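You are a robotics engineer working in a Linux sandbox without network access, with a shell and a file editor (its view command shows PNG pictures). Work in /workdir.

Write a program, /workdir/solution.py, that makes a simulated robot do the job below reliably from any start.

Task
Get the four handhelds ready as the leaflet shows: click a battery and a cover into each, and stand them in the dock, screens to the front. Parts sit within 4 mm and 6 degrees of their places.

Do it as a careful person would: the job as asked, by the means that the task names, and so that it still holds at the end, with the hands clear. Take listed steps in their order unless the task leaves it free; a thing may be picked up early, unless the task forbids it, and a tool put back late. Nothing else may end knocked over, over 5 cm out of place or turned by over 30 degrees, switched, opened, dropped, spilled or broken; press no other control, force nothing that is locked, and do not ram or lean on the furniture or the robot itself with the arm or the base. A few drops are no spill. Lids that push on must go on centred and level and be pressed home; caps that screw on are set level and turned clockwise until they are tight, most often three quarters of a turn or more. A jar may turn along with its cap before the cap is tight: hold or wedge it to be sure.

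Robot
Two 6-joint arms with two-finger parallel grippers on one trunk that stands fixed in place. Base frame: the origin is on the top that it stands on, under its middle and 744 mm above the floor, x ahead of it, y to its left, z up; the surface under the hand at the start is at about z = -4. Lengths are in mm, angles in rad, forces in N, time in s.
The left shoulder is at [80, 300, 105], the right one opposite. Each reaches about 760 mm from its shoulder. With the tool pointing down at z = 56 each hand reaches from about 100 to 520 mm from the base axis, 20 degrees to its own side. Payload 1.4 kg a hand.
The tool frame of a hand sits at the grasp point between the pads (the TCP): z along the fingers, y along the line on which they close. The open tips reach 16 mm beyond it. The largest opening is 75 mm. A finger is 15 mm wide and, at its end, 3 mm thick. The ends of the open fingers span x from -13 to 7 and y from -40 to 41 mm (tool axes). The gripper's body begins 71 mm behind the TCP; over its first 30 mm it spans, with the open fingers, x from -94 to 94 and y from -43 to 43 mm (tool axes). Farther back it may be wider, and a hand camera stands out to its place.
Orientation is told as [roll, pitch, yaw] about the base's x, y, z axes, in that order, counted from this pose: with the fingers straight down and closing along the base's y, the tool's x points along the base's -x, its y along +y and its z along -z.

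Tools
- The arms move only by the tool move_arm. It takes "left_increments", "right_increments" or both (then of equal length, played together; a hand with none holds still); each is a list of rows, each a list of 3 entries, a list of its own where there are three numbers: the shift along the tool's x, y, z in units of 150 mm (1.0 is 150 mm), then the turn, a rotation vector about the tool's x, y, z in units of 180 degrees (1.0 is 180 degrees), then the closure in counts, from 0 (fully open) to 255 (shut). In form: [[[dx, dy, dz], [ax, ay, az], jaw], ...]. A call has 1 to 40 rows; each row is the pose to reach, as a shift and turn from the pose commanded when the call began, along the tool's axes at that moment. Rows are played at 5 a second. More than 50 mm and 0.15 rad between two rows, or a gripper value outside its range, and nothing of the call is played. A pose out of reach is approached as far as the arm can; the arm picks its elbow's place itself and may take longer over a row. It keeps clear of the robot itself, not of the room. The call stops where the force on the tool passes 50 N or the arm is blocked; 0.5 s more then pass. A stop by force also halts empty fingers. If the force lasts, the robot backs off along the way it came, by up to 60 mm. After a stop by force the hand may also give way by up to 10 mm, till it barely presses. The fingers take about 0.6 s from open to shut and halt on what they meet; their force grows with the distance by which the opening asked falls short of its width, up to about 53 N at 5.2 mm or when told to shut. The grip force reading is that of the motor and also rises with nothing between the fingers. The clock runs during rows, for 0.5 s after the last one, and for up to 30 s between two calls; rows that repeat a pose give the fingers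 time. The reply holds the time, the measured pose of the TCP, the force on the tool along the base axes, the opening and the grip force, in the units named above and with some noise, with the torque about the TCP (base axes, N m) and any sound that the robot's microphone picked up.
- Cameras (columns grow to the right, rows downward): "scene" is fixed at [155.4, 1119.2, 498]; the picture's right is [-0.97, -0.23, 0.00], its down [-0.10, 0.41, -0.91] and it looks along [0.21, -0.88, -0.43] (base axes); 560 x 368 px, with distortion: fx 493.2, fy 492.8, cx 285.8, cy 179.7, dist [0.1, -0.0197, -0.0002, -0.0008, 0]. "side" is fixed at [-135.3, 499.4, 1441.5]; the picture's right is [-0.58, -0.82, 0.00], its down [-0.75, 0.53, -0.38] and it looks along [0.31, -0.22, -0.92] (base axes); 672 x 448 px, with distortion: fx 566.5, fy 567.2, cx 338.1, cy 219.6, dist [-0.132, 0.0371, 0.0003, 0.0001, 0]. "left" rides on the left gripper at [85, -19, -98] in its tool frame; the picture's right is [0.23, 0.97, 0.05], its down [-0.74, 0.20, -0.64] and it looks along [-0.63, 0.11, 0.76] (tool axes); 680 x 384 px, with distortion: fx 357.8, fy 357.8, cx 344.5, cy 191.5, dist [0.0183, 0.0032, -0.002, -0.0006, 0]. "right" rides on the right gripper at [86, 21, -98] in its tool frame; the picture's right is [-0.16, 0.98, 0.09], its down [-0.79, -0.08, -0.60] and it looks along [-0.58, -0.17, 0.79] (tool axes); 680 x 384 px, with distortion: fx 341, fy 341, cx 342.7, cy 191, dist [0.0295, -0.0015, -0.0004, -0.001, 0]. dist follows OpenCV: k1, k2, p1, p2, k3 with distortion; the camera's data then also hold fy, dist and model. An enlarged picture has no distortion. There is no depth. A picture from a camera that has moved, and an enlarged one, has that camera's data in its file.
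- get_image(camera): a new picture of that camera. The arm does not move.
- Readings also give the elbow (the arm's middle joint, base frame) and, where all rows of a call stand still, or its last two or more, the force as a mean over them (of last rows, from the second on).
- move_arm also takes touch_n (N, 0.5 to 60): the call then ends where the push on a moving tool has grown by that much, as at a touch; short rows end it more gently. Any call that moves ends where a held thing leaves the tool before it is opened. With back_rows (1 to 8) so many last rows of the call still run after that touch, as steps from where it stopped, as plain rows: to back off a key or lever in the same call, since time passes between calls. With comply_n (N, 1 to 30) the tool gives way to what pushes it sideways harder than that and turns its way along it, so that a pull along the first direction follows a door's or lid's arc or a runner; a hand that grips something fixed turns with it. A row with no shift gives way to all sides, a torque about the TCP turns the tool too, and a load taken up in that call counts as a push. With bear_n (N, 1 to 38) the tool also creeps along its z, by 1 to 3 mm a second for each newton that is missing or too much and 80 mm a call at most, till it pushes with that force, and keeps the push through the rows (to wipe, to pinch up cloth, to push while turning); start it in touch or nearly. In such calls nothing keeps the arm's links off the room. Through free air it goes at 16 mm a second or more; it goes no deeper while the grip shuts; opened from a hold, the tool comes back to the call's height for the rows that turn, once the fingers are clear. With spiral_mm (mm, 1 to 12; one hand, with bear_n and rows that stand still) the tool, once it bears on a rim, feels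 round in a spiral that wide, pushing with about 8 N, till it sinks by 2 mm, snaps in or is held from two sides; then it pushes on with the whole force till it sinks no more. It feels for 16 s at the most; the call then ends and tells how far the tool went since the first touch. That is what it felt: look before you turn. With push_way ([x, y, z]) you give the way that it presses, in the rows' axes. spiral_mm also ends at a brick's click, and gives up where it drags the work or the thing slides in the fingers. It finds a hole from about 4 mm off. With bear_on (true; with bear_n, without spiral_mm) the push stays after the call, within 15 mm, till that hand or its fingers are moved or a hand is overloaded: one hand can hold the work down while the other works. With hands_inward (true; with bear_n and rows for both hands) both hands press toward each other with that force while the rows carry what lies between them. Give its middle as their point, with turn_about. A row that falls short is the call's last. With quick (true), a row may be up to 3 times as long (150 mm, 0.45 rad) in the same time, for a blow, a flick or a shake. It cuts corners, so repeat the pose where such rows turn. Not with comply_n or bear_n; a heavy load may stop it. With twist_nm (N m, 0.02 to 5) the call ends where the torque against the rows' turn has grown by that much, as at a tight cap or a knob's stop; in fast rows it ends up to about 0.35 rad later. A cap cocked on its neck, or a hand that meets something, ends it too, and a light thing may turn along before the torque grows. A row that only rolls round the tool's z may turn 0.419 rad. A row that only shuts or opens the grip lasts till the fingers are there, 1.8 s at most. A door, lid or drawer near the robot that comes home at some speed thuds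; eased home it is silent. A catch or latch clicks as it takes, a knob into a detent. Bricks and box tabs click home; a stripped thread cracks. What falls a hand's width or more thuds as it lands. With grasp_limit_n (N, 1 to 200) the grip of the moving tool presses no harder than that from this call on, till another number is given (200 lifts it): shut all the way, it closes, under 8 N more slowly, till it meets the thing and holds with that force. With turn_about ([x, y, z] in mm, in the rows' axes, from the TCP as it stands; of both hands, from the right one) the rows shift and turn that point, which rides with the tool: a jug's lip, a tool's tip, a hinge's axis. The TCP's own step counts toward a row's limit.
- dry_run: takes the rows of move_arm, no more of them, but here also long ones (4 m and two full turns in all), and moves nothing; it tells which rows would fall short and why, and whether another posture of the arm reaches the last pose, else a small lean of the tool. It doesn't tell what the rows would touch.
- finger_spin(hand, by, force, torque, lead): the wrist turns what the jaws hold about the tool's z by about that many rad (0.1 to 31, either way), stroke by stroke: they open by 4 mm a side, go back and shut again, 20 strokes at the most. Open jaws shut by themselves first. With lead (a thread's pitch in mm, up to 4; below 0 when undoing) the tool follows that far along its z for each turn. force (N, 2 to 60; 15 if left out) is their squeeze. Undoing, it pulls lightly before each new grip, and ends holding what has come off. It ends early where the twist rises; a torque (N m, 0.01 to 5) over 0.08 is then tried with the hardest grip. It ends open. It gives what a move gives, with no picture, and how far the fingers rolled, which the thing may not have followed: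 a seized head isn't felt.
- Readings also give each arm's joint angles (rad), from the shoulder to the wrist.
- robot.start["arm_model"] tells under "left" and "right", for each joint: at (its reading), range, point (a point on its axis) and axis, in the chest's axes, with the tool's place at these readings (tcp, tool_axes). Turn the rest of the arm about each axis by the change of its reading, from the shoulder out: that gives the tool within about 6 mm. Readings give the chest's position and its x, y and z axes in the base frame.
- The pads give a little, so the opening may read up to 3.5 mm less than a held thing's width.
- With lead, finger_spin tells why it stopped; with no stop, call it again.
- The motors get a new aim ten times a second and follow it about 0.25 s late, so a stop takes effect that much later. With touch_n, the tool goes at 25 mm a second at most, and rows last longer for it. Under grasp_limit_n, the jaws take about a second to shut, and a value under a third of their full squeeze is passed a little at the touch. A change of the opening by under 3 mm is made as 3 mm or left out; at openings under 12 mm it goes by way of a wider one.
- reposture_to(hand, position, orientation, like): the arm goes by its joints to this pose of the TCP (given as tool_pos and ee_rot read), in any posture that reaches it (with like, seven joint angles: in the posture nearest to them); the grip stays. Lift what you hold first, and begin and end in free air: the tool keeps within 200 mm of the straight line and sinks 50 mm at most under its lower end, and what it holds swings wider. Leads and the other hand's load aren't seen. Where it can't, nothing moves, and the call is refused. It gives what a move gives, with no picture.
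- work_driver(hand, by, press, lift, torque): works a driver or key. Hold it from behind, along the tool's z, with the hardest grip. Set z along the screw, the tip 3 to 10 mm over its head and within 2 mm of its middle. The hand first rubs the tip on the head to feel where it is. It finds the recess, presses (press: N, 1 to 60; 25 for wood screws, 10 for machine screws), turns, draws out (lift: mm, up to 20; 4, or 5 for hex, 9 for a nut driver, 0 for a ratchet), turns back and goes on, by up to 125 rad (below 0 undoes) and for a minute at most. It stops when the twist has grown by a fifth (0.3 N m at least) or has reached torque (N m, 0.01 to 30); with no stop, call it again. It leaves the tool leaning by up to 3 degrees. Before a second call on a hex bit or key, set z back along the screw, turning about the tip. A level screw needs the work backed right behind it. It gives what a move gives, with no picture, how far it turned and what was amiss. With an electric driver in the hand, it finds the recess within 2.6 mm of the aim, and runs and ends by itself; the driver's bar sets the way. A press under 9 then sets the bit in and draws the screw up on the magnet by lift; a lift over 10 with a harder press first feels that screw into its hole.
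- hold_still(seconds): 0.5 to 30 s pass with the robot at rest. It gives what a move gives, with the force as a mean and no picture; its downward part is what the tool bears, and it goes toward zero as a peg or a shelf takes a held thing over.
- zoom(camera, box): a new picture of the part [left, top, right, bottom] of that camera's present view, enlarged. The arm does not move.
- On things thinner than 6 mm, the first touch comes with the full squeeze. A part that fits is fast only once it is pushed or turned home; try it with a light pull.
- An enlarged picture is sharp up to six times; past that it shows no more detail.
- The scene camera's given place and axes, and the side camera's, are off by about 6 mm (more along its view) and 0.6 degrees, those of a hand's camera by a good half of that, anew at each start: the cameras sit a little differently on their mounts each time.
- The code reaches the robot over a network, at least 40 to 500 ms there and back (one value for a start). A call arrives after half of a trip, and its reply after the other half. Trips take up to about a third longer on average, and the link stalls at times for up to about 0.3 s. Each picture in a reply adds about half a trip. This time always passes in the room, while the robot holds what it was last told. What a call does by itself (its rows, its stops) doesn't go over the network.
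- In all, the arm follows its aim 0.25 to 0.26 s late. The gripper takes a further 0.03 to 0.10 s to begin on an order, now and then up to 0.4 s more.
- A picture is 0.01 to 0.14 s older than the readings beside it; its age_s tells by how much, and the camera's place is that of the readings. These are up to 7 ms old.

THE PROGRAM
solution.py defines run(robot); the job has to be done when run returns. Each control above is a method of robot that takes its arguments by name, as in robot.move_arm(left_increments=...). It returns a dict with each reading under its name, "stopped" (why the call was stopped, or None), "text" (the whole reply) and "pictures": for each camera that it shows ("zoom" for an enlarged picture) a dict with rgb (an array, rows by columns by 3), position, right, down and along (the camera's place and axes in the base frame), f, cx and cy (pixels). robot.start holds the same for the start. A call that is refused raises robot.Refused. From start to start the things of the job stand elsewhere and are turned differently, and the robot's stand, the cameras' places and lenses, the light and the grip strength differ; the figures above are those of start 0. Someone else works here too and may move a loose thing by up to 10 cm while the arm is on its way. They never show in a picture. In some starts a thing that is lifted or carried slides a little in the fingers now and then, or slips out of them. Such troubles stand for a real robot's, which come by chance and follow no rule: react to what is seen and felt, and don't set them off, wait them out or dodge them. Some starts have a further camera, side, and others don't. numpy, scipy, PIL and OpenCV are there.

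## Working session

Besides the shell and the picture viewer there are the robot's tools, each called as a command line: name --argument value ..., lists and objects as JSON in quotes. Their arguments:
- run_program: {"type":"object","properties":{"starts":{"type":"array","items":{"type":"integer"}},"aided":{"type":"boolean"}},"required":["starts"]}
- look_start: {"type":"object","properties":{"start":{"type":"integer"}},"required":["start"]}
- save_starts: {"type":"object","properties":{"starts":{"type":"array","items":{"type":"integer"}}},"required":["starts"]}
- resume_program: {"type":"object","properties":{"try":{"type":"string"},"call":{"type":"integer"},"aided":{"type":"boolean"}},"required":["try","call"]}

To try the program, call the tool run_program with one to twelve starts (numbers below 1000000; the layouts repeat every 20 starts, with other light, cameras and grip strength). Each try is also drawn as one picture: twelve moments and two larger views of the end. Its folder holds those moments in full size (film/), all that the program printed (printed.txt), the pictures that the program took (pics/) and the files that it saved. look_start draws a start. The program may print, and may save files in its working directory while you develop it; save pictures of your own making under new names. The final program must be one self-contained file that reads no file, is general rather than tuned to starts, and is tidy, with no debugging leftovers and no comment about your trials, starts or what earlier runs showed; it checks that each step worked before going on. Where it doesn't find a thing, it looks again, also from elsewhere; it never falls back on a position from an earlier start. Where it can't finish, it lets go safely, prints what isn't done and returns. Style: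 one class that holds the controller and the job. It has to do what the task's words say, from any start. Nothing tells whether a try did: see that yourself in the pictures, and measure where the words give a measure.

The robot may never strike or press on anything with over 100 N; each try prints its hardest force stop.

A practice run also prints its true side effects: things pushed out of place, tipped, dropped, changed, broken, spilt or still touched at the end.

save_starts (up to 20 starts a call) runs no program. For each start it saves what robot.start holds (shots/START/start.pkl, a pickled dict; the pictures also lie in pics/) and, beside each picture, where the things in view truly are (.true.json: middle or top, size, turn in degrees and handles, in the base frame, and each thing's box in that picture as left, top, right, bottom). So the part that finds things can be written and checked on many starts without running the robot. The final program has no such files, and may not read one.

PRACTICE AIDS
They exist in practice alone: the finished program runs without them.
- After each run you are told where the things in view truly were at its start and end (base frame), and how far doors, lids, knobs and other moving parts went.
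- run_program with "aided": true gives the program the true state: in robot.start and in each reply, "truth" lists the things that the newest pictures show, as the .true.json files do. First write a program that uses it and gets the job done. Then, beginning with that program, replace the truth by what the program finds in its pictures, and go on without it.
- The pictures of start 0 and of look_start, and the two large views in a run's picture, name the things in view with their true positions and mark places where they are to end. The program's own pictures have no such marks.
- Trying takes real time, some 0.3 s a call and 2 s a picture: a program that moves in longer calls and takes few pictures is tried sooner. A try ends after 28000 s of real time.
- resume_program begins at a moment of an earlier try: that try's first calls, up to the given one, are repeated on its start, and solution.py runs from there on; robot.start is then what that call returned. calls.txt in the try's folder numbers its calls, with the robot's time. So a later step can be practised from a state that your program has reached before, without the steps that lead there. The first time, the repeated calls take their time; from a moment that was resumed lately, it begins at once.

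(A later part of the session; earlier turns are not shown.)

```bash
cd /workdir && cat src/d_models.py src/e_view.py
```

```text
# ---------------------------------------------------------------- the things, at their largest size
# x runs across a thing, y the way its arrow points, z out of its back; the dock's y is its rear.

ORIGIN = np.eye(4)
BATTERY_SEAT = shift(z=11.0)
COVER_SEAT = shift(z=16.5)
MOUTHS = [shift(85 * k, 1.3, 58.6) @ turn(x=-10) for k in (-1.5, -0.5, 0.5, 1.5)]
STANDING = shift(z=43) @ turn(z=180) @ turn(x=90)  # a handheld in a pocket, from the pocket's mouth
FACE_UP = turn(y=180)
FACES = (ORIGIN, FACE_UP)
SCREEN, BUTTON = rectangle(-20.25, 20.25, -3.4, 58.2), rectangle(-9.55, 9.55, -16.8, -7.3)


def make_kind(name, step, edges, solids, support, scores=(0.7, 0.8), blocks=None):
    """A kind of thing: its shape, the boxes that it fills, the support that a first sight of it needs,
    and the scores that a later and a first sight need."""
    solids = [(frame, np.array(half, float)) for frame, half in solids]
    return SimpleNamespace(name=name, shape=make_shape(step, edges, blocks or solids), solids=solids,
                           half=solids[0][1], support=support, scores=scores)


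def battery_edges(frame, bottom):
    top = frame @ shift(z=7.1)
    edges = box(frame, (18.5, 27.5, 7), BLUE, 1.0, bottom=bottom)
    edges += printed(top, rectangle(-16.6, 16.6, -25.5, 15.25), GOLD)
    edges += printed(top, rectangle(-16.6, 16.6, 15.25, 25.3), -BLUE, 0.3, (1, 2, 3))
    edges += printed(top, arrow(-10.25, -0.1, 12.25, 3.9, 11.6), -GOLD)
    edges += printed(top, rectangle(-13, 7, -20.9, -18.8), -LIGHT, 0.5, (0, 2))
    edges += printed(top, rectangle(-13, 13, -16.25, -14.15), -LIGHT, 0.5, (0, 2))
    for x in (-8.6, 0, 8.6):
        edges += printed(top, rectangle(x - 3.4, x + 3.4, 16.75, 24.6), GOLD)
    return edges


def cover_edges(frame):
    return (box(frame, (24, 34, 5.45), SLATE, 1.15, bottom=0.4)
            + box(frame, (24, 34, 5.2), LIGHT, 1.15, top=0, upright=0, bottom=0, crease=1))


def handheld_edges():
    edges = box(shift(z=6.45), (27, 75, 4.55), ORANGE, 1.1, bottom=0, upright=0.5, crease=0.2)
    edges += printed(shift(z=11.3), disc(0, 58.2, 5), -ORANGE)
    for yaw, a, b in ((0, 26, 75), (90, 74, 27), (180, 26, 75), (270, 74, 27)):
        edges += printed(turn(z=yaw) @ shift(y=-b) @ turn(x=90), rectangle(-a, a, 1.9, 11), ORANGE, 0.5, (0,))
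    return edges


def front_edges():
    face = FACE_UP @ shift(z=11.2)
    edges = box(FACE_UP @ shift(z=4.55), (27, 75, 6.45), SLATE, 2.0, top=0.5, upright=0.5, bottom=0)
    edges += printed(face, SCREEN, BLUE + 0.5 * LIGHT, 0.7) + printed(face, BUTTON, GOLD, 2.0)
    for top in (-20.5, -32.3, -44.1, -55.9):
        edges += printed(face, rectangle(-20, 20, top - 9.4, top), LIGHT, 0.6)
    return edges


def rim_edges(frame, a, b, tint, rounding, weight, crease):
    """The rim of a hollow with the half sizes a and b."""
    sides = [(frame @ turn(z=yaw), *half) for yaw, half in zip((0, 90, 180, 270), [(a, b), (b, a)] * 2)]
    return [edge(apply(side, (-c, -d, 0)), apply(side, (c, -d, 0)), side[:3, 2], side[:3, 1], tint, rounding,
                 weight, crease) for side, c, d in sides]


def bay_edges():
    edges = rim_edges(shift(z=11), 18.8, 28.1, ORANGE, 1.1, 1.0, 0.2)
    edges += printed(shift(z=4.3), arrow(-10.9, -0.3, 13.15, 4.5, 12.9), LIGHT)
    for x in (-9.3, 0, 9.3):
        edges += printed(shift(z=4.3), rectangle(x - 3.7, x + 3.7, 17.7, 26.05), GOLD)
    return edges


def make_dock():
    edges, blocks = box(shift(z=11), (180, 50, 11), -LIGHT, 2.5, bottom=0.5), [(shift(z=11), (179, 49, 10.5))]
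    for mouth in MOUTHS:
        edges += box(mouth @ shift(z=-17), (35, 18, 17), -LIGHT, 2.3, bottom=0)
        edges += rim_edges(mouth, 28.2, 12.2, LIGHT, 1.5, 0.7, 0.4)
        edges += printed(shift(z=22.9), disc(mouth[0, 3], -38.4, 2.35, 6), GREEN, 3)
        for side in (1, -1):
            blocks += [(mouth @ shift(0, 15 * side, -22), (35, 2.5, 21.5)),
                       (mouth @ shift(32 * side, 0, -22), (2.5, 18, 21.5))]
    solids = [(shift(z=11), (180, 50, 11))] + [(mouth @ shift(z=-20), (35, 18, 20)) for mouth in MOUTHS]
    return make_kind("dock", 4.0, edges, solids, 90, (0.6, 0.67), blocks)


BODY = (ORIGIN, (27, 75, 11))
BATTERY = make_kind("battery", 2.5, battery_edges(ORIGIN, 0.3), [(ORIGIN, (18.5, 27.5, 7))], 45)
COVER = make_kind("cover", 2.5, cover_edges(ORIGIN), [(ORIGIN, (24, 34, 5.5))], 28, (0.72, 0.86))
EMPTY = make_kind("handheld without battery", 3.0, handheld_edges() + bay_edges(), [BODY], 55, (0.7, 0.8),
                  [(shift(z=-4), (27, 75, 7))] + [(shift(k * 23.15, 0, 7), (3.85, 75, 4)) for k in (1, -1)]
                  + [(shift(0, k * 51.65, 7), (27, 23.35, 4)) for k in (1, -1)])
LOADED = make_kind("handheld with battery", 3.0, handheld_edges() + battery_edges(BATTERY_SEAT, 0),
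                   [BODY, (BATTERY_SEAT, BATTERY.half)], 55)
CLOSED = make_kind("handheld with cover", 3.0, handheld_edges() + front_edges() + cover_edges(COVER_SEAT),
                   [BODY, (COVER_SEAT, COVER.half)], 55)
DOCK = make_dock()
HANDHELDS = (EMPTY, LOADED, CLOSED)

# What to search a picture for: a pattern, its height over the floor, and what it may turn out to be.
SEARCHES = [
    (make_pattern(-LIGHT, 6, range(-135, -44, 3),
                  [(rectangle(-200, 200, -70, 80), 0), (rectangle(-180, 180, -58, 55), 1)]),
     (14,), 1, [(DOCK, shift(x, y, -18)) for x in range(-60, 61, 15) for y in (-10, 10)]),
    (make_pattern(ORANGE, 3, range(0, 180, 6),
                  [(rectangle(-35, 35, -85, 85), 0), (rectangle(-27, 27, -75, 75), 1),
                   (rectangle(-20, 20, -29, 29), 0)]),
     (22,), 5, [(kind, lying(0, 0, -11, yaw)) for kind in HANDHELDS for yaw in (0, 180)]),
    (make_pattern(GOLD, 2, range(0, 360, 12),
                  [(rectangle(-23, 23, -32, 32), 0), (rectangle(-17, 17, -26, 15), 1),
                   (arrow(-10.5, 0, 12.5, 4, 12), 0.1), (rectangle(-12.5, 12.5, 17, 25), 0.6),
                   (rectangle(-13, 11, -21, -14.5), 0.5)]),
     (14, 38), 6, [(BATTERY, shift(z=-7))]),
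    (make_pattern(-LIGHT, 3, range(0, 180, 10), [(rectangle(-35, 35, -45, 45), 0), (rectangle(-26, 26, -36, 36), 1)]),
     (5.5, 30), 8, [(COVER, ORIGIN)]),
]


# ---------------------------------------------------------------- the hand (y from a finger's pad outward)

FINGER = [(-40, 1.25, -22.5), (-8.1, -0.15, 14.7), (3.65, 0.2, 16.45), (4.5, 2.8, 16.6), (4.7, 7.6, -11.3),
          (4.85, 16.85, -33.7)]
FINGER_HULLS = (FINGER[:5] + [(5, 0, -22)],
                [FINGER[0], FINGER[4], (5, 0, -11), (5, 24, -44), (5, 28, -56), (5, 28, -75), (5, 0, -75),
                 (-90, 1, -58), (-90, 1, -75)])
FINGER_BALLS = np.array([(-6.5, 1.5, 13.4, 1.5), (3, 1.5, 15, 1.5)] + [
    (x, radius, z, radius) for z, radius, back, count in (
        (7, 2.2, -12, 2), (0, 2.8, -18, 3), (-12, 4, -27, 3), (-25, 6.5, -36, 3), (-40, 10, -47, 3),
        (-60, 13.5, -80, 4)) for x in np.linspace(back, 5 - radius, count)])
PALM_BALLS = [(x, y, -85, 18) for x in (-80, -44, -8) for y in (-29, 0, 29)] + [
    (-44, 0, -120, 34), (-44, 0, -150, 36), (-44, 0, -185, 38), (5, 0, -125, 16), (30, 0, -122, 16), (55, 0, -118, 16)]
LINKS = np.r_[np.linspace(*np.eye(6)[[3, 2]], 6), np.linspace(*np.eye(6)[[2, 1]], 6)[1:4]]  # shares of the joints' places
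LATTICE = np.array(list(itertools.product((-1, 0, 1), (-1, -0.5, 0, 0.5, 1), (-1, 1))))
FIXTURES = [(shift(z=15), (58, 58, 20)), (shift(z=30), (42, 42, 30)), (shift(z=55), (32, 32, 60)),
            (shift(-65, 0, 350), (85, 22, 250))] + [
    solid for y in (300, -300) for solid in ((shift(67, y, 70), (48, 45, 75)), (shift(60, y, 0), (52, 102, 10)))]


def on_finger(points, side, opening):
    """Points of a finger in the tool's axes."""
    points = np.array(points, float)
    points[:, 1] = side * (points[:, 1] + opening / 2)
    return points


def finger_shape(opening, eye):
    """The outline of both fingers as the hand's camera sees it."""
    edges = []
    for side in (1, -1):
        corners = on_finger(FINGER[0 if opening / 2 - side * eye[1] > 6 else 2:], side, opening)[::-side]
        edges += [edge(a, b, (0.66, 0, -0.75), np.zeros(3), -LIGHT, weight=3 if np.linalg.norm(a - b) < 5 else 1)
                  for a, b in zip(corners, corners[1:])]
    return make_shape(1.0, edges)


# ---------------------------------------------------------------- grasps

def make_grasp(kind, frame, tilt, price, reach=(4, 0, 16.5)):
    """A grasp that brings the tool's point `reach` to the origin of a frame on a thing. The fingers
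    come down the frame's z and close along its y; `tilt` leans the hand towards its camera."""
    return SimpleNamespace(frame=frame, hold=turn(y=-tilt) @ DOWN @ shift(*np.negative(reach)), price=price,
                           width=2 * np.abs(frame[:3, 1]) @ kind.half)


BATTERY.grasps, COVER.grasps = (
    [make_grasp(kind, face @ lying(0, 0, -3, yaw) @ shift(-5), tilt, price + (yaw % 180 == 0) * across)
     for face in FACES for yaw in (0, 90, 180, 270) for tilt, price in ((0, 0), (-10, 1), (10, 1), (20, 4))]
    for kind, across in ((BATTERY, 0.5), (COVER, 1.5)))
CLOSED.grasps = [make_grasp(CLOSED, lying(0, y, -7, yaw) @ shift(-5), tilt, abs(tilt) / 15 + abs(y) / 15)
                 for yaw in (90, 270) for y in (0, -18, -36) for tilt in (0, -12, 15, 30)]
CLOSED.grasps += [make_grasp(CLOSED, FACE_UP @ lying(0, y, 1, 90), tilt, price + abs(y - 36) / 10, (-2, 0, 5))
                  for y in (48, 36) for tilt, price in ((-35, 0), (-20, 1.5), (-45, 0.5))]
PRESSES = {kind.name: [make_grasp(kind, lying(0, 0, kind.half[2], yaw), tilt, tilt / 10)
                       for yaw in (0, 90, 180, 270) for tilt in (0, 12)] for kind in (BATTERY, COVER)}

STAGES = (SimpleNamespace(part=BATTERY, before=EMPTY, after=LOADED, seat=BATTERY_SEAT, yaws=(0,)),
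          SimpleNamespace(part=COVER, before=LOADED, after=CLOSED, seat=COVER_SEAT, yaws=(0, 180)))
ON_SEAT = (2.5, 11, 6)  # the misfit up to which a part can be pressed home


def least(table):
    """The index of a table's least effort."""
    if not np.isfinite(table).any():
        raise RuntimeError("neither hand reaches")
    return np.unravel_index(table.argmin(), table.shape)


# ---------------------------------------------------------------- pictures (poses in the camera's axes)

EDGE_NOISE = 0.7  # pixels
NEAR, WIDE, FAR = (4, 2, 2), (16, 8, 3, 2, 2), (24, 16, 8, 3, 2, 2)  # the reaches of a fit's rounds
SWARM = np.random.default_rng(0).normal(size=(100, 6)) * (np.arange(100) * 0.382 % 1)[:, None]


def camera_pose(picture):
    pose = shift(*picture["position"])
    axes = np.array([picture["right"], picture["down"], picture["along"]]).T
    pose[:3, :3] = Rotation.from_matrix(axes).as_matrix()
    return pose


def make_view(picture):
    """A picture without its distortion, and for each pixel the depth up to which nothing hides things."""
    f, centre = picture["f"], np.array([picture["cx"], picture["cy"]])
    rgb = picture["rgb"].astype(np.float32)
    free = np.full(rgb.shape[:2], 2000, np.float32)
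    if picture.get("dist") is not None:
        lens, ideal = (np.array([[f, 0, centre[0]], [0, fy, centre[1]], [0, 0, 1]]) for fy in (picture["fy"], f))
        maps = cv2.initUndistortRectifyMap(lens, np.array(picture["dist"], float), None, ideal,
                                           free.shape[::-1], cv2.CV_32FC1)
        rgb = cv2.remap(rgb, *maps, cv2.INTER_CUBIC, borderMode=cv2.BORDER_REPLICATE)
        free = cv2.remap(free, *maps, cv2.INTER_NEAREST)
    smooth = cv2.GaussianBlur(rgb, (0, 0), 0.7)
    colour = np.dstack([rgb, 100 * np.ptp(smooth, axis=2) / (np.abs(smooth).max(2) + 25)])
    return SimpleNamespace(f=f, centre=centre, colour=colour, free=cv2.erode(free, np.ones((5, 5)), borderValue=0))


def project(view, points):
    return view.centre + view.f * points[..., :2] / np.maximum(points[..., 2:], 1.0)


def shows(view, points):
    """Which points fall on a free part of the picture."""
    u, v = np.rint(project(view, points)).astype(int).T
    height, width = view.free.shape
    ok = (points[:, 2] > 20) & (u >= 0) & (u < width) & (v >= 0) & (v < height)
    ok[ok] = view.free[v[ok], u[ok]] > points[ok, 2]
    return ok


def leave_out(view, points, margin):
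    """Leave out the part of the picture that a convex body covers."""
    points = points[points[:, 2] > 10]
    if len(points) > 2:
        hull = cv2.convexHull(np.rint(project(view, points)).astype(np.int32))
        cv2.fillConvexPoly(view.free, hull, 0)
        cv2.polylines(view.free, [hull], True, 0, 2 * margin)


def laid_on(view, plane, half, cell):
    """The picture laid onto a plane (rows along its y), and which cells of it are in view."""
    x, y = np.meshgrid(*(np.arange(-int(h / cell), int(h / cell) + 1) * cell for h in half))
    points = apply(plane, np.c_[x.ravel(), y.ravel(), np.zeros(x.size)])
    steep = np.abs(points @ plane[:3, 2]) > 0.33 * np.linalg.norm(points, axis=1)
    pixels = project(view, points).reshape(*x.shape, 2).astype(np.float32)
    smooth = cv2.GaussianBlur(view.colour, (0, 0), 0.5 * cell)
    return cv2.remap(smooth, pixels, None, cv2.INTER_LINEAR), (shows(view, points) & steep).reshape(x.shape)


def candidates(view, pattern, plane, count):
    """The likeliest poses of a pattern on a plane, by masked correlation over all its turns."""
    cell, grid = pattern.cell, (pattern.size, pattern.size)
    colour, seen = laid_on(view, plane, (335, 335), cell)
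    value, middle = colour @ pattern.tint * seen, len(seen) // 2 - pattern.half
    picture = fft.rfft2(np.array([seen, value, value * value], np.float32), grid)[[0, 0, 0, 1, 2, 1]]
    best, yaws = np.zeros(grid, np.float32), np.zeros(grid)
    for yaw, spectra in zip(pattern.yaws, pattern.spectra):
        n, t, tt, v, vv, tv = fft.irfft2(picture * spectra[[0, 1, 2, 0, 0, 1]], grid)
        n = np.maximum(n, 1)
        energy = np.maximum(tt - t * t / n, 0.02 * n) * np.maximum(vv - v * v / n, 60 * n)
        score = (tv - t * v / n) / np.sqrt(energy) * np.clip(2 * n / spectra[0, 0, 0].real - 0.5, 0, 1)
        yaws[score > best] = yaw
        best = np.maximum(best, score)
    found = []
    while len(found) < count and best.max() > 0.45:
        row, column = (int(i) for i in np.unravel_index(best.argmax(), grid))
        found.append(plane @ lying((column - middle) * cell, (row - middle) * cell, 0, yaws[row, column]))
        cv2.circle(best, (column, row), int(30 / cell), 0, -1)
    return found


def edges_in(view, shape, pose, blocks=()):
    """The shape's edge points in view: index, place, pixel, normal to the inside and weight."""
    index, point, inward, weight = facing(shape, inverse(pose)[:3, 3])
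    point = apply(pose, point)
    ok = shows(view, point)
    if ok.any():
        ok &= ~hidden(np.zeros(3), point, blocks, 1.0)
    index, point, inward, weight = index[ok], point[ok], inward[ok], weight[ok]
    pixel = project(view, point)
    along = project(view, point + 0.1 * shape.along[index] @ pose[:3, :3].T) - pixel
    normal = along[:, ::-1] * (1, -1) / (np.linalg.norm(along, axis=1)[:, None] + 1e-12)
    inward = project(view, point + 0.1 * inward @ pose[:3, :3].T) - pixel
    normal *= np.sign((normal * inward).sum(1))[:, None]
    spacing = np.linalg.norm(along, axis=1) * 10 * shape.step
    return index, point, pixel, normal, weight * np.minimum(1, spacing / 5)


def match_edges(view, tint, pixel, normal, reach):
    """For each edge point, how far along its normal the picture has its strongest such edges, and how strong."""
    steps = np.arange(-2 * reach - 4, 2 * reach + 5) / 2
    line = pixel[:, None] + steps[:, None] * normal[:, None]
    side = 1.2 * normal[:, None, ::-1] * (1, -1)
    colour = sum(cv2.remap(view.colour, (line + k * side).astype(np.float32), None, cv2.INTER_LINEAR,
                           borderMode=cv2.BORDER_REPLICATE) for k in (-1, 0, 1)) / 3
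    slope = ndimage.correlate1d(np.einsum("ijk,ik->ij", colour, tint), [-0.3, -0.45, 0, 0.45, 0.3], axis=1)
    before, here, after = slope[:, 2:-4], slope[:, 3:-3], slope[:, 4:-2]
    strength = np.maximum(here, 0) * (here >= before) * (here > after)
    offset = steps[3:-3] + np.clip(0.25 * (before - after) / np.minimum(before - 2 * here + after, -1e-6), -0.25, 0.25)
    best = np.arange(len(pixel)), np.argsort(-strength, axis=1)[:, :2 + reach // 5].T
    return offset[best], strength[best]


def fit_shape(view, shape, guess, doubt, reaches, blocks=()):
    """Fit a shape to the picture's edges, from a guess that is good to the spread `doubt`. Each round
    lets a swarm of starts settle on the edges within its reach (pixels), and goes on from the best.

    Gives the pose, its covariance, the amount of edges in view, the amount found (support),
    their ratio (score) and the points found."""
    pose, prior = guess, np.diag(1 / doubt ** 2)
    for reach in reaches:
        index, point, pixel, normal, weight = edges_in(view, shape, pose, blocks)
        if len(index) < 12:
            return SimpleNamespace(pose=guess, amount=0.0, support=0.0, score=0.0)
        offset, strength = match_edges(view, shape.tint[index], pixel, normal, reach)
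        trust = np.clip((strength - 1.5) / 4, 0, 1)
        worth = trust * (strength + 10) / (strength + 14)
        pull = view.f / point[:, 2:] * np.c_[normal, -(normal * point[:, :2] / point[:, 2:]).sum(1)]
        rows = np.c_[pull @ pose[:3, :3], np.cross(point - pose[:3, 3], pull) @ pose[:3, :3]]
        back, steps = between(pose, guess), SWARM[:1 if reach < 3 else 4 * reach] * doubt
        steps *= min(1.0, 1.3 * reach / np.linalg.norm(rows * doubt, axis=1).mean())
        for width in np.geomspace(max(1.0, 0.3 * reach), 0.7, 3 + min(reach // 2, 4)):
            miss = offset - (steps @ rows.T)[:, None]
            share = worth / (1 + (miss / width) ** 2) ** 2
            share *= weight / np.maximum(share.sum(1, keepdims=True), 1) / EDGE_NOISE ** 2
            information = rows.T @ (share.sum(1)[:, :, None] * rows) + prior
            steps = np.linalg.solve(information, ((share * offset).sum(1) @ rows + prior @ back)[:, :, None])[:, :, 0]
        miss = offset - (steps @ rows.T)[:, None]
        best = ((worth * np.exp(-miss ** 2)).max(1) @ weight - 0.5 * (((steps - back) / doubt) ** 2).sum(1)).argmax()
        pose = pose @ nudge(steps[best])
    support = weight * (trust * (np.abs(miss[best]) < 1) * (strength > 0.6 * strength[0])).max(0)
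    return SimpleNamespace(pose=pose, noise=np.linalg.inv(information[best]), amount=weight.sum(), support=support.sum(),
                           score=support.sum() / weight.sum(), points=point[support > 0.9 * weight])


def merit(fit):
    return fit.score * fit.support ** 0.3


def explained(view, fit):
    """Whether a fit has found little but the edges of the things that have been found before."""
    return fit.support < 5 or (cdist(project(view, fit.points), project(view, view.points)) < 4).any(1).sum() >= 0.6 * len(fit.points)
```

```bash
cd /workdir && cat src/j1_belief.py src/j2_look.py
```

```text
# ---------------------------------------------------------------- the controller and the job

PLAY = math.radians(0.12)  # by how much a joint strays from its steady error
MODEL_NOISE = np.diag(spread((0.15, 0.15, 0.3), 0.15) ** 2)
JOSTLE = spread((3, 3, 0), (0, 0, 2))  # by how much a handheld may slide when it is worked on
HOVER = shift(z=48)
CHART_MIDDLE, CHART_HALF, CHART_CELL = (230, 0), (181, 301), 3
FOOTPRINT = np.array(list(itertools.product(np.linspace(-1, 1, 11), np.linspace(-1, 1, 17), [0])))

# Postures of the left arm (the right one mirrors them): the wrist's bearing, radius and height, pitch, tilt, roll.
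REST = (20, 190, 300, 0, 0, 0)
SURVEY = [(-25, 220, 306, 0, 0, 0), (-68, 230, 306, 0, 0, 0), (-55, 300, 306, 0, 0, 55), (-35, 400, 290, -8, 0, 35), (-30, 300, 356, -30, 0, 0),
          (-35, 340, 290, 0, 20, -60), (0, 250, 270, 0, 0, 80), (25, 180, 296, 0, 0, 0), (-10, 170, 296, 0, 0, 0)]
TOUR = [(250, 100), (140, 0), (280, -120), (280, -260), (420, -50), (420, 180), (280, 300), (260, 430)]  # for searches


class Job:
    def __init__(self, robot):
        self.robot = robot
        self.unknowns, self.cov, self.things = [], np.zeros((0, 0)), []
        self.size = self.unknown(np.array([0.97]), [0.04])
        self.floor = self.unknown(np.zeros(1), [10.0])
        self.hands = [self.make_hand("left", 1), self.make_hand("right", -1)]
        self.random = np.random.default_rng(0)
        self.fences = [np.array([[1.0, 0.0, -600.0]])] * 2
        self.stages, self.last_seen, self.calibrated = list(STAGES), None, False
        self.attempt, self.failures = (None, None), []
        self.roughness, self.vacated = 60, []
        self.note(robot.start)

    def make_hand(self, name, side):
        start = self.robot.start
        arm = make_arm(start["arm_model"][name], np.array(start["chest position"]))
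        hand = SimpleNamespace(name=name, side=side, arm=arm, jaw=0, q=SQUARE, retreat=None)
        hand.base = self.unknown(arm.foot, spread((10, 4, 3), (0.4, 1, 0.6)))
        hand.bias = self.unknown(np.zeros(6), np.radians([0.1, 0.7, 0.7, 3, 3, 3]))
        hand.play = self.unknown(np.zeros(6), [PLAY] * 6)
        hand.flange = self.unknown(ORIGIN, spread((1, 0.5, 2), 0.15))
        mount = inverse(self.reading(start, hand)) @ camera_pose(start["pictures"][name])
        hand.camera = self.unknown(mount, spread((2.5, 2.5, 4), 0.25), holder=hand)
        return hand

    # ------------------------------------------------------------ what is known

    def unknown(self, value, doubt, **fields):
        """Add a pose or a vector to the filter."""
        slot = slice(len(self.cov), len(self.cov) + len(doubt))
        self.cov = linalg.block_diag(self.cov, np.diag(np.square(doubt)))
        self.unknowns.append(SimpleNamespace(slot=slot, value=value, **fields))
        return self.unknowns[-1]

    def loosen(self, unknown, doubt, keep=1.0):
        """Add doubt to an unknown, of whose ties to the others the share `keep` stays."""
        self.cov[unknown.slot] *= keep
        self.cov[:, unknown.slot] *= keep
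        self.cov[unknown.slot, unknown.slot] += np.diag(np.square(doubt))

    def observe(self, rows, miss, noise, gate=np.inf):
        """Take in a measurement, unless it is less likely than the gate allows."""
        link = self.cov @ rows.T
        weight = np.linalg.inv(rows @ link + noise)
        if miss @ weight @ miss > gate:
            return False
        step = link @ weight @ miss
        self.cov -= link @ weight @ link.T
        self.cov = (self.cov + self.cov.T) / 2
        for unknown in self.unknowns:
            change = step[unknown.slot]
            unknown.value = unknown.value @ nudge(change) if unknown.value.ndim == 2 else unknown.value + change
        return True

    @staticmethod
    def reading(reply, hand):
        pose = shift(*reply[hand.name + "_tool_pos"])
        pose[:3, :3] = Rotation.from_euler("xyz", reply[hand.name + "_ee_rot"]).as_matrix()
        return pose @ DOWN

    def note(self, reply):
        """Take in the readings of a reply."""
        self.reply = reply
        for hand in self.hands:
            q = joints_of(hand.arm, inverse(hand.arm.foot) @ self.reading(reply, hand))
            keep = math.exp(-3 * np.linalg.norm(q - hand.q))
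            hand.play.value = hand.play.value * keep
            hand.q, hand.opening, hand.force = q, reply[hand.name + "_opening"], np.array(reply[hand.name + "_force"])
            strain = max(0.0, np.linalg.norm(hand.force) - 6) / 12
            self.loosen(hand.play, [PLAY * (math.sqrt(1 - keep ** 2) + strain)] * 6, keep)

    @property
    def scale(self):
        return self.size.value[0]

    def other(self, hand):
        return self.hands[hand is self.hands[0]]

    def load(self, hand):
        return next((thing for thing in self.things if thing.holder is hand), None)

    def of_kind(self, *kinds):
        return [thing for thing in self.things if thing.kind in kinds]

    @staticmethod
    def tool(hand):
        """Where the tool truly is."""
        return hand.base.value @ chain(hand.arm, hand.q + hand.bias.value + hand.play.value)[0] @ hand.flange.value

    @staticmethod
    def joints(hand, pose):
        """What the joints read when the tool truly is at a pose."""
        q = joints_of(hand.arm, inverse(hand.base.value) @ pose @ inverse(hand.flange.value))
        return q - hand.bias.value - hand.play.value

    def where(self, body):
        return self.tool(body.holder) @ body.value if body.holder else body.value

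    def motion(self, body):
        """How a thing or a camera moves in the room with each of the unknowns."""
        rows, hand = np.zeros((6, len(self.cov))), body.holder
        rows[:, body.slot] = adjoint(self.where(body))
        if hand:
            _, points, axes = chain(hand.arm, hand.q + hand.bias.value)
            base = rows[:, hand.base.slot] = adjoint(hand.base.value)
            rows[:, hand.bias.slot] = rows[:, hand.play.slot] = base @ np.c_[np.cross(points, axes), axes].T
            rows[:, hand.flange.slot] = adjoint(self.tool(hand))
        return rows

    def new_thing(self, kind, pose):
        return self.unknown(pose, spread(100, 30), kind=kind, holder=None, fresh=True, firm=False, sightings=0)

    def put(self, thing, pose, holder, doubt):
        """Believe afresh that a thing is at a pose, held by a hand or by none."""
        thing.holder, thing.value = holder, inverse(self.tool(holder)) @ pose if holder else pose
        self.loosen(thing, doubt, 0.0)

    def settle(self, thing):
        """Use that a thing lies level, and at the height of the trays' floors, where that agrees with its look."""
        pose, rows = thing.value, np.zeros((3, len(self.cov)))
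        rows[:, thing.slot] = np.kron(np.eye(2), pose[:3, :3])[2:5]
        if self.observe(rows[1:], np.cross(pose[:3, 2], EYE[2])[:2] * pose[2, 2], np.eye(2) * 0.002 ** 2, 14):
            height = -4 if thing.kind is DOCK else thing.kind.half[2]
            rows[0, self.floor.slot], rows[0, self.size.slot] = -1, -height
            self.observe(rows[:1], self.floor.value + height * self.scale - thing.value[2, 3], 0.3 ** 2, 12)

    def solids(self, things, grow=0.0):
        """The boxes that things fill, in the room."""
        return [(self.where(thing) @ scaled(frame, self.scale), half * self.scale + grow)
                for thing in things for frame, half in thing.kind.solids]

    # ------------------------------------------------------------ looking

    def as_seen(self, view, pose):
        """A pose in the camera's axes, as far away as it would be for a thing of the model's size."""
        return scaled(inverse(self.where(view.hand.camera)) @ pose, 1 / self.scale)

    def in_room(self, view, pose):
        return self.where(view.hand.camera) @ scaled(pose, self.scale)

    def screens(self, view, things):
        """The boxes by which things hide others in a view."""
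        back = inverse(self.where(view.hand.camera))
        return [(scaled(back @ frame, 1 / self.scale), half / self.scale) for frame, half in self.solids(things)]

    def photograph(self, hand):
        """A new view, with a fit of the hand's own fingers, and then without the robot's parts."""
        view = make_view(self.robot.get_image(camera=hand.name)["pictures"][hand.name])
        view.hand, view.reply = hand, self.reply
        back = inverse(hand.camera.value)
        view.fingers = fit_shape(view, finger_shape(hand.opening, hand.camera.value[:3, 3]), back,
                                 spread((3, 3, 5), 0.2), FAR)
        for side, hull in itertools.product((1, -1), FINGER_HULLS):
            leave_out(view, apply(back, on_finger(hull, side, hand.opening)), 4)
        leave_out(view, apply(back, list(itertools.product((8, -90), (-62, 62), (-64, -100)))), 2)
        other, back = self.other(hand), inverse(self.where(hand.camera))
        balls, free = self.balls(other, other.q, other.opening), view.free.copy()
        for middle, radius in sorted(zip(apply(back, balls[:, :3]), balls[:, 3] + 4), key=lambda b: b[1] - b[0][2]):
            if middle[2] > max(radius + 6, 0.4 * np.linalg.norm(middle)):
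                pixels = view.f * radius * np.linalg.norm(middle) / middle[2] ** 2
                cv2.circle(free, [int(p) for p in project(view, middle)], int(pixels), middle[2] - radius, -1)
        view.free = np.minimum(view.free, free)
        return view

    def absorb_fingers(self, view):
        """Learn from the fingers' outline how the camera sits on the hand."""
        camera, fit = view.hand.camera, view.fingers
        if fit.score > 0.8:
            rows = np.zeros((3, len(self.cov)))
            rows[:, camera.slot] = -adjoint(camera.value)[:3]
            self.observe(rows, (camera.value @ fit.pose)[:3, 3], fit.noise[:3, :3] + 0.3 ** 2 * EYE, 25)

    def absorb(self, view, thing, fit, sure):
        """Take in the sight of a thing; where a sure one doesn't agree with the belief, the thing has moved."""
        def agrees():
            pose = self.where(thing)
            guess = self.as_seen(view, pose)
            rows = adjoint(inverse(pose)) @ (self.motion(thing) - self.motion(view.hand.camera))
            rows[:3, self.size.slot] = inverse(guess)[:3, 3:]
            rows[:3] /= self.scale
            return self.observe(rows, between(guess, fit.pose), fit.noise + MODEL_NOISE, 35)

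        if thing.fresh or not agrees():
            if not sure:
                return
            self.put(thing, self.in_room(view, fit.pose), thing.holder, spread(100, 30))
            agrees()
            if not thing.holder:
                self.settle(thing)
        thing.fresh, thing.sightings = False, thing.sightings + 1
        view.found.append(thing)
        view.points = np.concatenate([view.points, fit.points])

    def convincing(self, view, kind, fit):
        """Whether a fit proves a thing at a new place: it is good and sharp, hides no edges that have been
        found, and has the thing rest on the table or on other things."""
        if fit.score < kind.scores[1] or fit.support < kind.support or (np.diag(fit.noise) > spread(2.5, 2.5) ** 2).any():
            return False
        if hidden(np.zeros(3), view.points, [(fit.pose @ frame, half) for frame, half in kind.shape.blocks], -2).sum() > 10:
            return False
        pose, leeway = self.in_room(view, fit.pose), 8 if self.calibrated else 35
        body = np.concatenate([apply(self.on(pose, frame), LATTICE * half * self.scale) for frame, half in kind.solids])
        height = body[:, 2].min() - self.floor.value[0] + 2
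        borne = any(distances(body, frame, half).min() < 5 for frame, half in self.solids(
            thing for thing in self.things if thing.kind is not kind or thing in view.found))
        return -leeway < height and (height < leeway or borne) and (
            kind is DOCK or not inside(pose[:3, 3], self.solids(self.of_kind(DOCK), 2)))

    def track(self, view):
        """Measure the known things in a view, from the top down, and list those that should show but don't."""
        view.found, view.missed, view.points = [], [], np.zeros((0, 3))
        for thing in sorted(self.things, key=lambda thing: -self.where(thing)[2, 3]):
            guess, kind = self.as_seen(view, self.where(thing)), thing.kind
            if shows(view, apply(guess, kind.shape.point)).mean() < 0.15:
                continue
            screens = self.screens(view, [other for other in self.things if other not in [thing, *view.missed]])
            near = fit = fit_shape(view, kind.shape, guess, spread(8, 4), NEAR, screens)
            if fit.score < 0.9:
                fit = max(near, fit_shape(view, kind.shape, guess, spread(8, 4), FAR, screens), key=merit)
            score = 0 if explained(view, fit) else (fit.support - 5) / fit.amount
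            if score > kind.scores[0] - 0.1:
                loose = thing.holder or thing.fresh
                self.absorb(view, thing, fit, score > kind.scores[0] if loose else self.convincing(view, kind, fit))
            if thing not in view.found and not thing.holder and near.amount > kind.support and min(score, near.score) < 0.5:
                view.missed.append(thing)
        return view

    def look(self, hand):
        return self.track(self.photograph(hand))

    def scan(self, view):
        """Search a view for things that are new or not where they were."""
        for thing in view.missed:
            self.forget(thing)
        sought = [DOCK, *(stage.part for stage in self.stages)]
        sought += [self.stages[0].before, self.stages[0].after] if self.stages else [CLOSED]
        for pattern, heights, count, options in SEARCHES[any(thing.kind is DOCK for thing in view.found):]:
            options = [(kind, pose) for kind, pose in options if kind in sought]
            for height in heights if options else ():
                plane = shift(*self.tool(view.hand)[:2, 3], self.floor.value[0] + height * self.scale)
                for spot in candidates(view, pattern, self.as_seen(view, plane), count):
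                    self.examine(view, [(kind, spot @ pose) for kind, pose in options])
        for pocket in () if self.stages else self.pockets():
            self.examine(view, [(CLOSED, self.as_seen(view, pocket))])

    def examine(self, view, guesses):
        """Believe in the best of some guesses if it convinces, and no longer in the things whose place it takes."""
        screens = self.screens(view, [thing for thing in self.things if thing.holder or thing in view.found])
        kind, fit = max(((kind, fit_shape(view, kind.shape, guess, spread(12, (4, 4, 8)), WIDE, screens))
                         for kind, guess in guesses), key=lambda option: merit(option[1]))
        if 0.45 < fit.score < 0.9:
            fit = max(fit, fit_shape(view, kind.shape, fit.pose, spread(10, 10), FAR, screens), key=merit)
        if not explained(view, fit) and self.convincing(view, kind, fit):
            thing = self.new_thing(kind, self.in_room(view, fit.pose))
            for old in self.things:
                if not old.holder and old not in view.found and (
                        old.kind is DOCK if kind is DOCK else inside(old.value[:3, 3], self.solids([thing], 3))):
                    self.forget(old)
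            self.things.append(thing)
            self.absorb(view, thing, fit, True)

    def forget(self, thing):
        self.last_seen = self.where(thing)[:3, 3]
        self.things = [other for other in self.things if other is not thing]

    def survey(self):
        """Look over the table with both hands. A first pass through the pictures learns the arms' errors,
        and a second one, which starts from these, the things' places."""
        count, prior, views = len(self.unknowns), self.cov.copy(), []
        for hand, posture in itertools.product(self.hands, SURVEY):
            with contextlib.suppress(RuntimeError):
                self.travel(hand, self.posed(hand, posture))
            views.append(self.photograph(hand))
        for self.calibrated in (False, True):
            self.unknowns, self.cov, self.things = self.unknowns[:count], prior.copy(), []
            for view in views:
                self.note(view.reply)
                self.absorb_fingers(view)
                self.scan(self.track(view))
        for view in views:
            self.note(view.reply)
            self.chart(view)
        for kinds in (HANDHELDS, [BATTERY], [COVER]):
            for thing in sorted(self.of_kind(*kinds), key=lambda thing: -thing.sightings)[4:]:
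                self.forget(thing)
        self.last_seen = None
        self.fences = [self.outline((*HANDHELDS, BATTERY, COVER), 420), self.outline((*HANDHELDS, COVER, DOCK), 200)]

    def outline(self, kinds, width):
        """The half planes that bound the table between the robot and some kinds of things."""
        corners = [apply(frame, LATTICE * half)[:, :2] for frame, half in self.solids(self.of_kind(*kinds))]
        return ConvexHull(np.concatenate(corners + [rectangle(-100, 200, -420, width)])).equations

    def chart(self, view):
        """Note how plain the table looks between the arms: things can be set down where it shows no edges."""
        plane = self.as_seen(view, shift(*CHART_MIDDLE, self.floor.value[0] - 4))
        colour, seen = laid_on(view, plane, np.divide(CHART_HALF, self.scale), CHART_CELL / self.scale)
        steps = ndimage.morphological_gradient(cv2.blur(colour, (2, 2)), (3, 3, 1)).max(2)
        self.roughness = np.minimum(self.roughness, np.where(ndimage.binary_erosion(seen), steps, 60))

    def rough(self, pose, half):
        """The strongest edge that the table shows under a thing."""
        points = apply(pose, FOOTPRINT * (half * self.scale + 4))[:, :2]
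        cells = (points - CHART_MIDDLE)[:, ::-1] / CHART_CELL + np.array(self.roughness.shape) // 2
        return np.sort(ndimage.map_coordinates(self.roughness, cells.T, order=0, cval=60))[-5:].mean()
```

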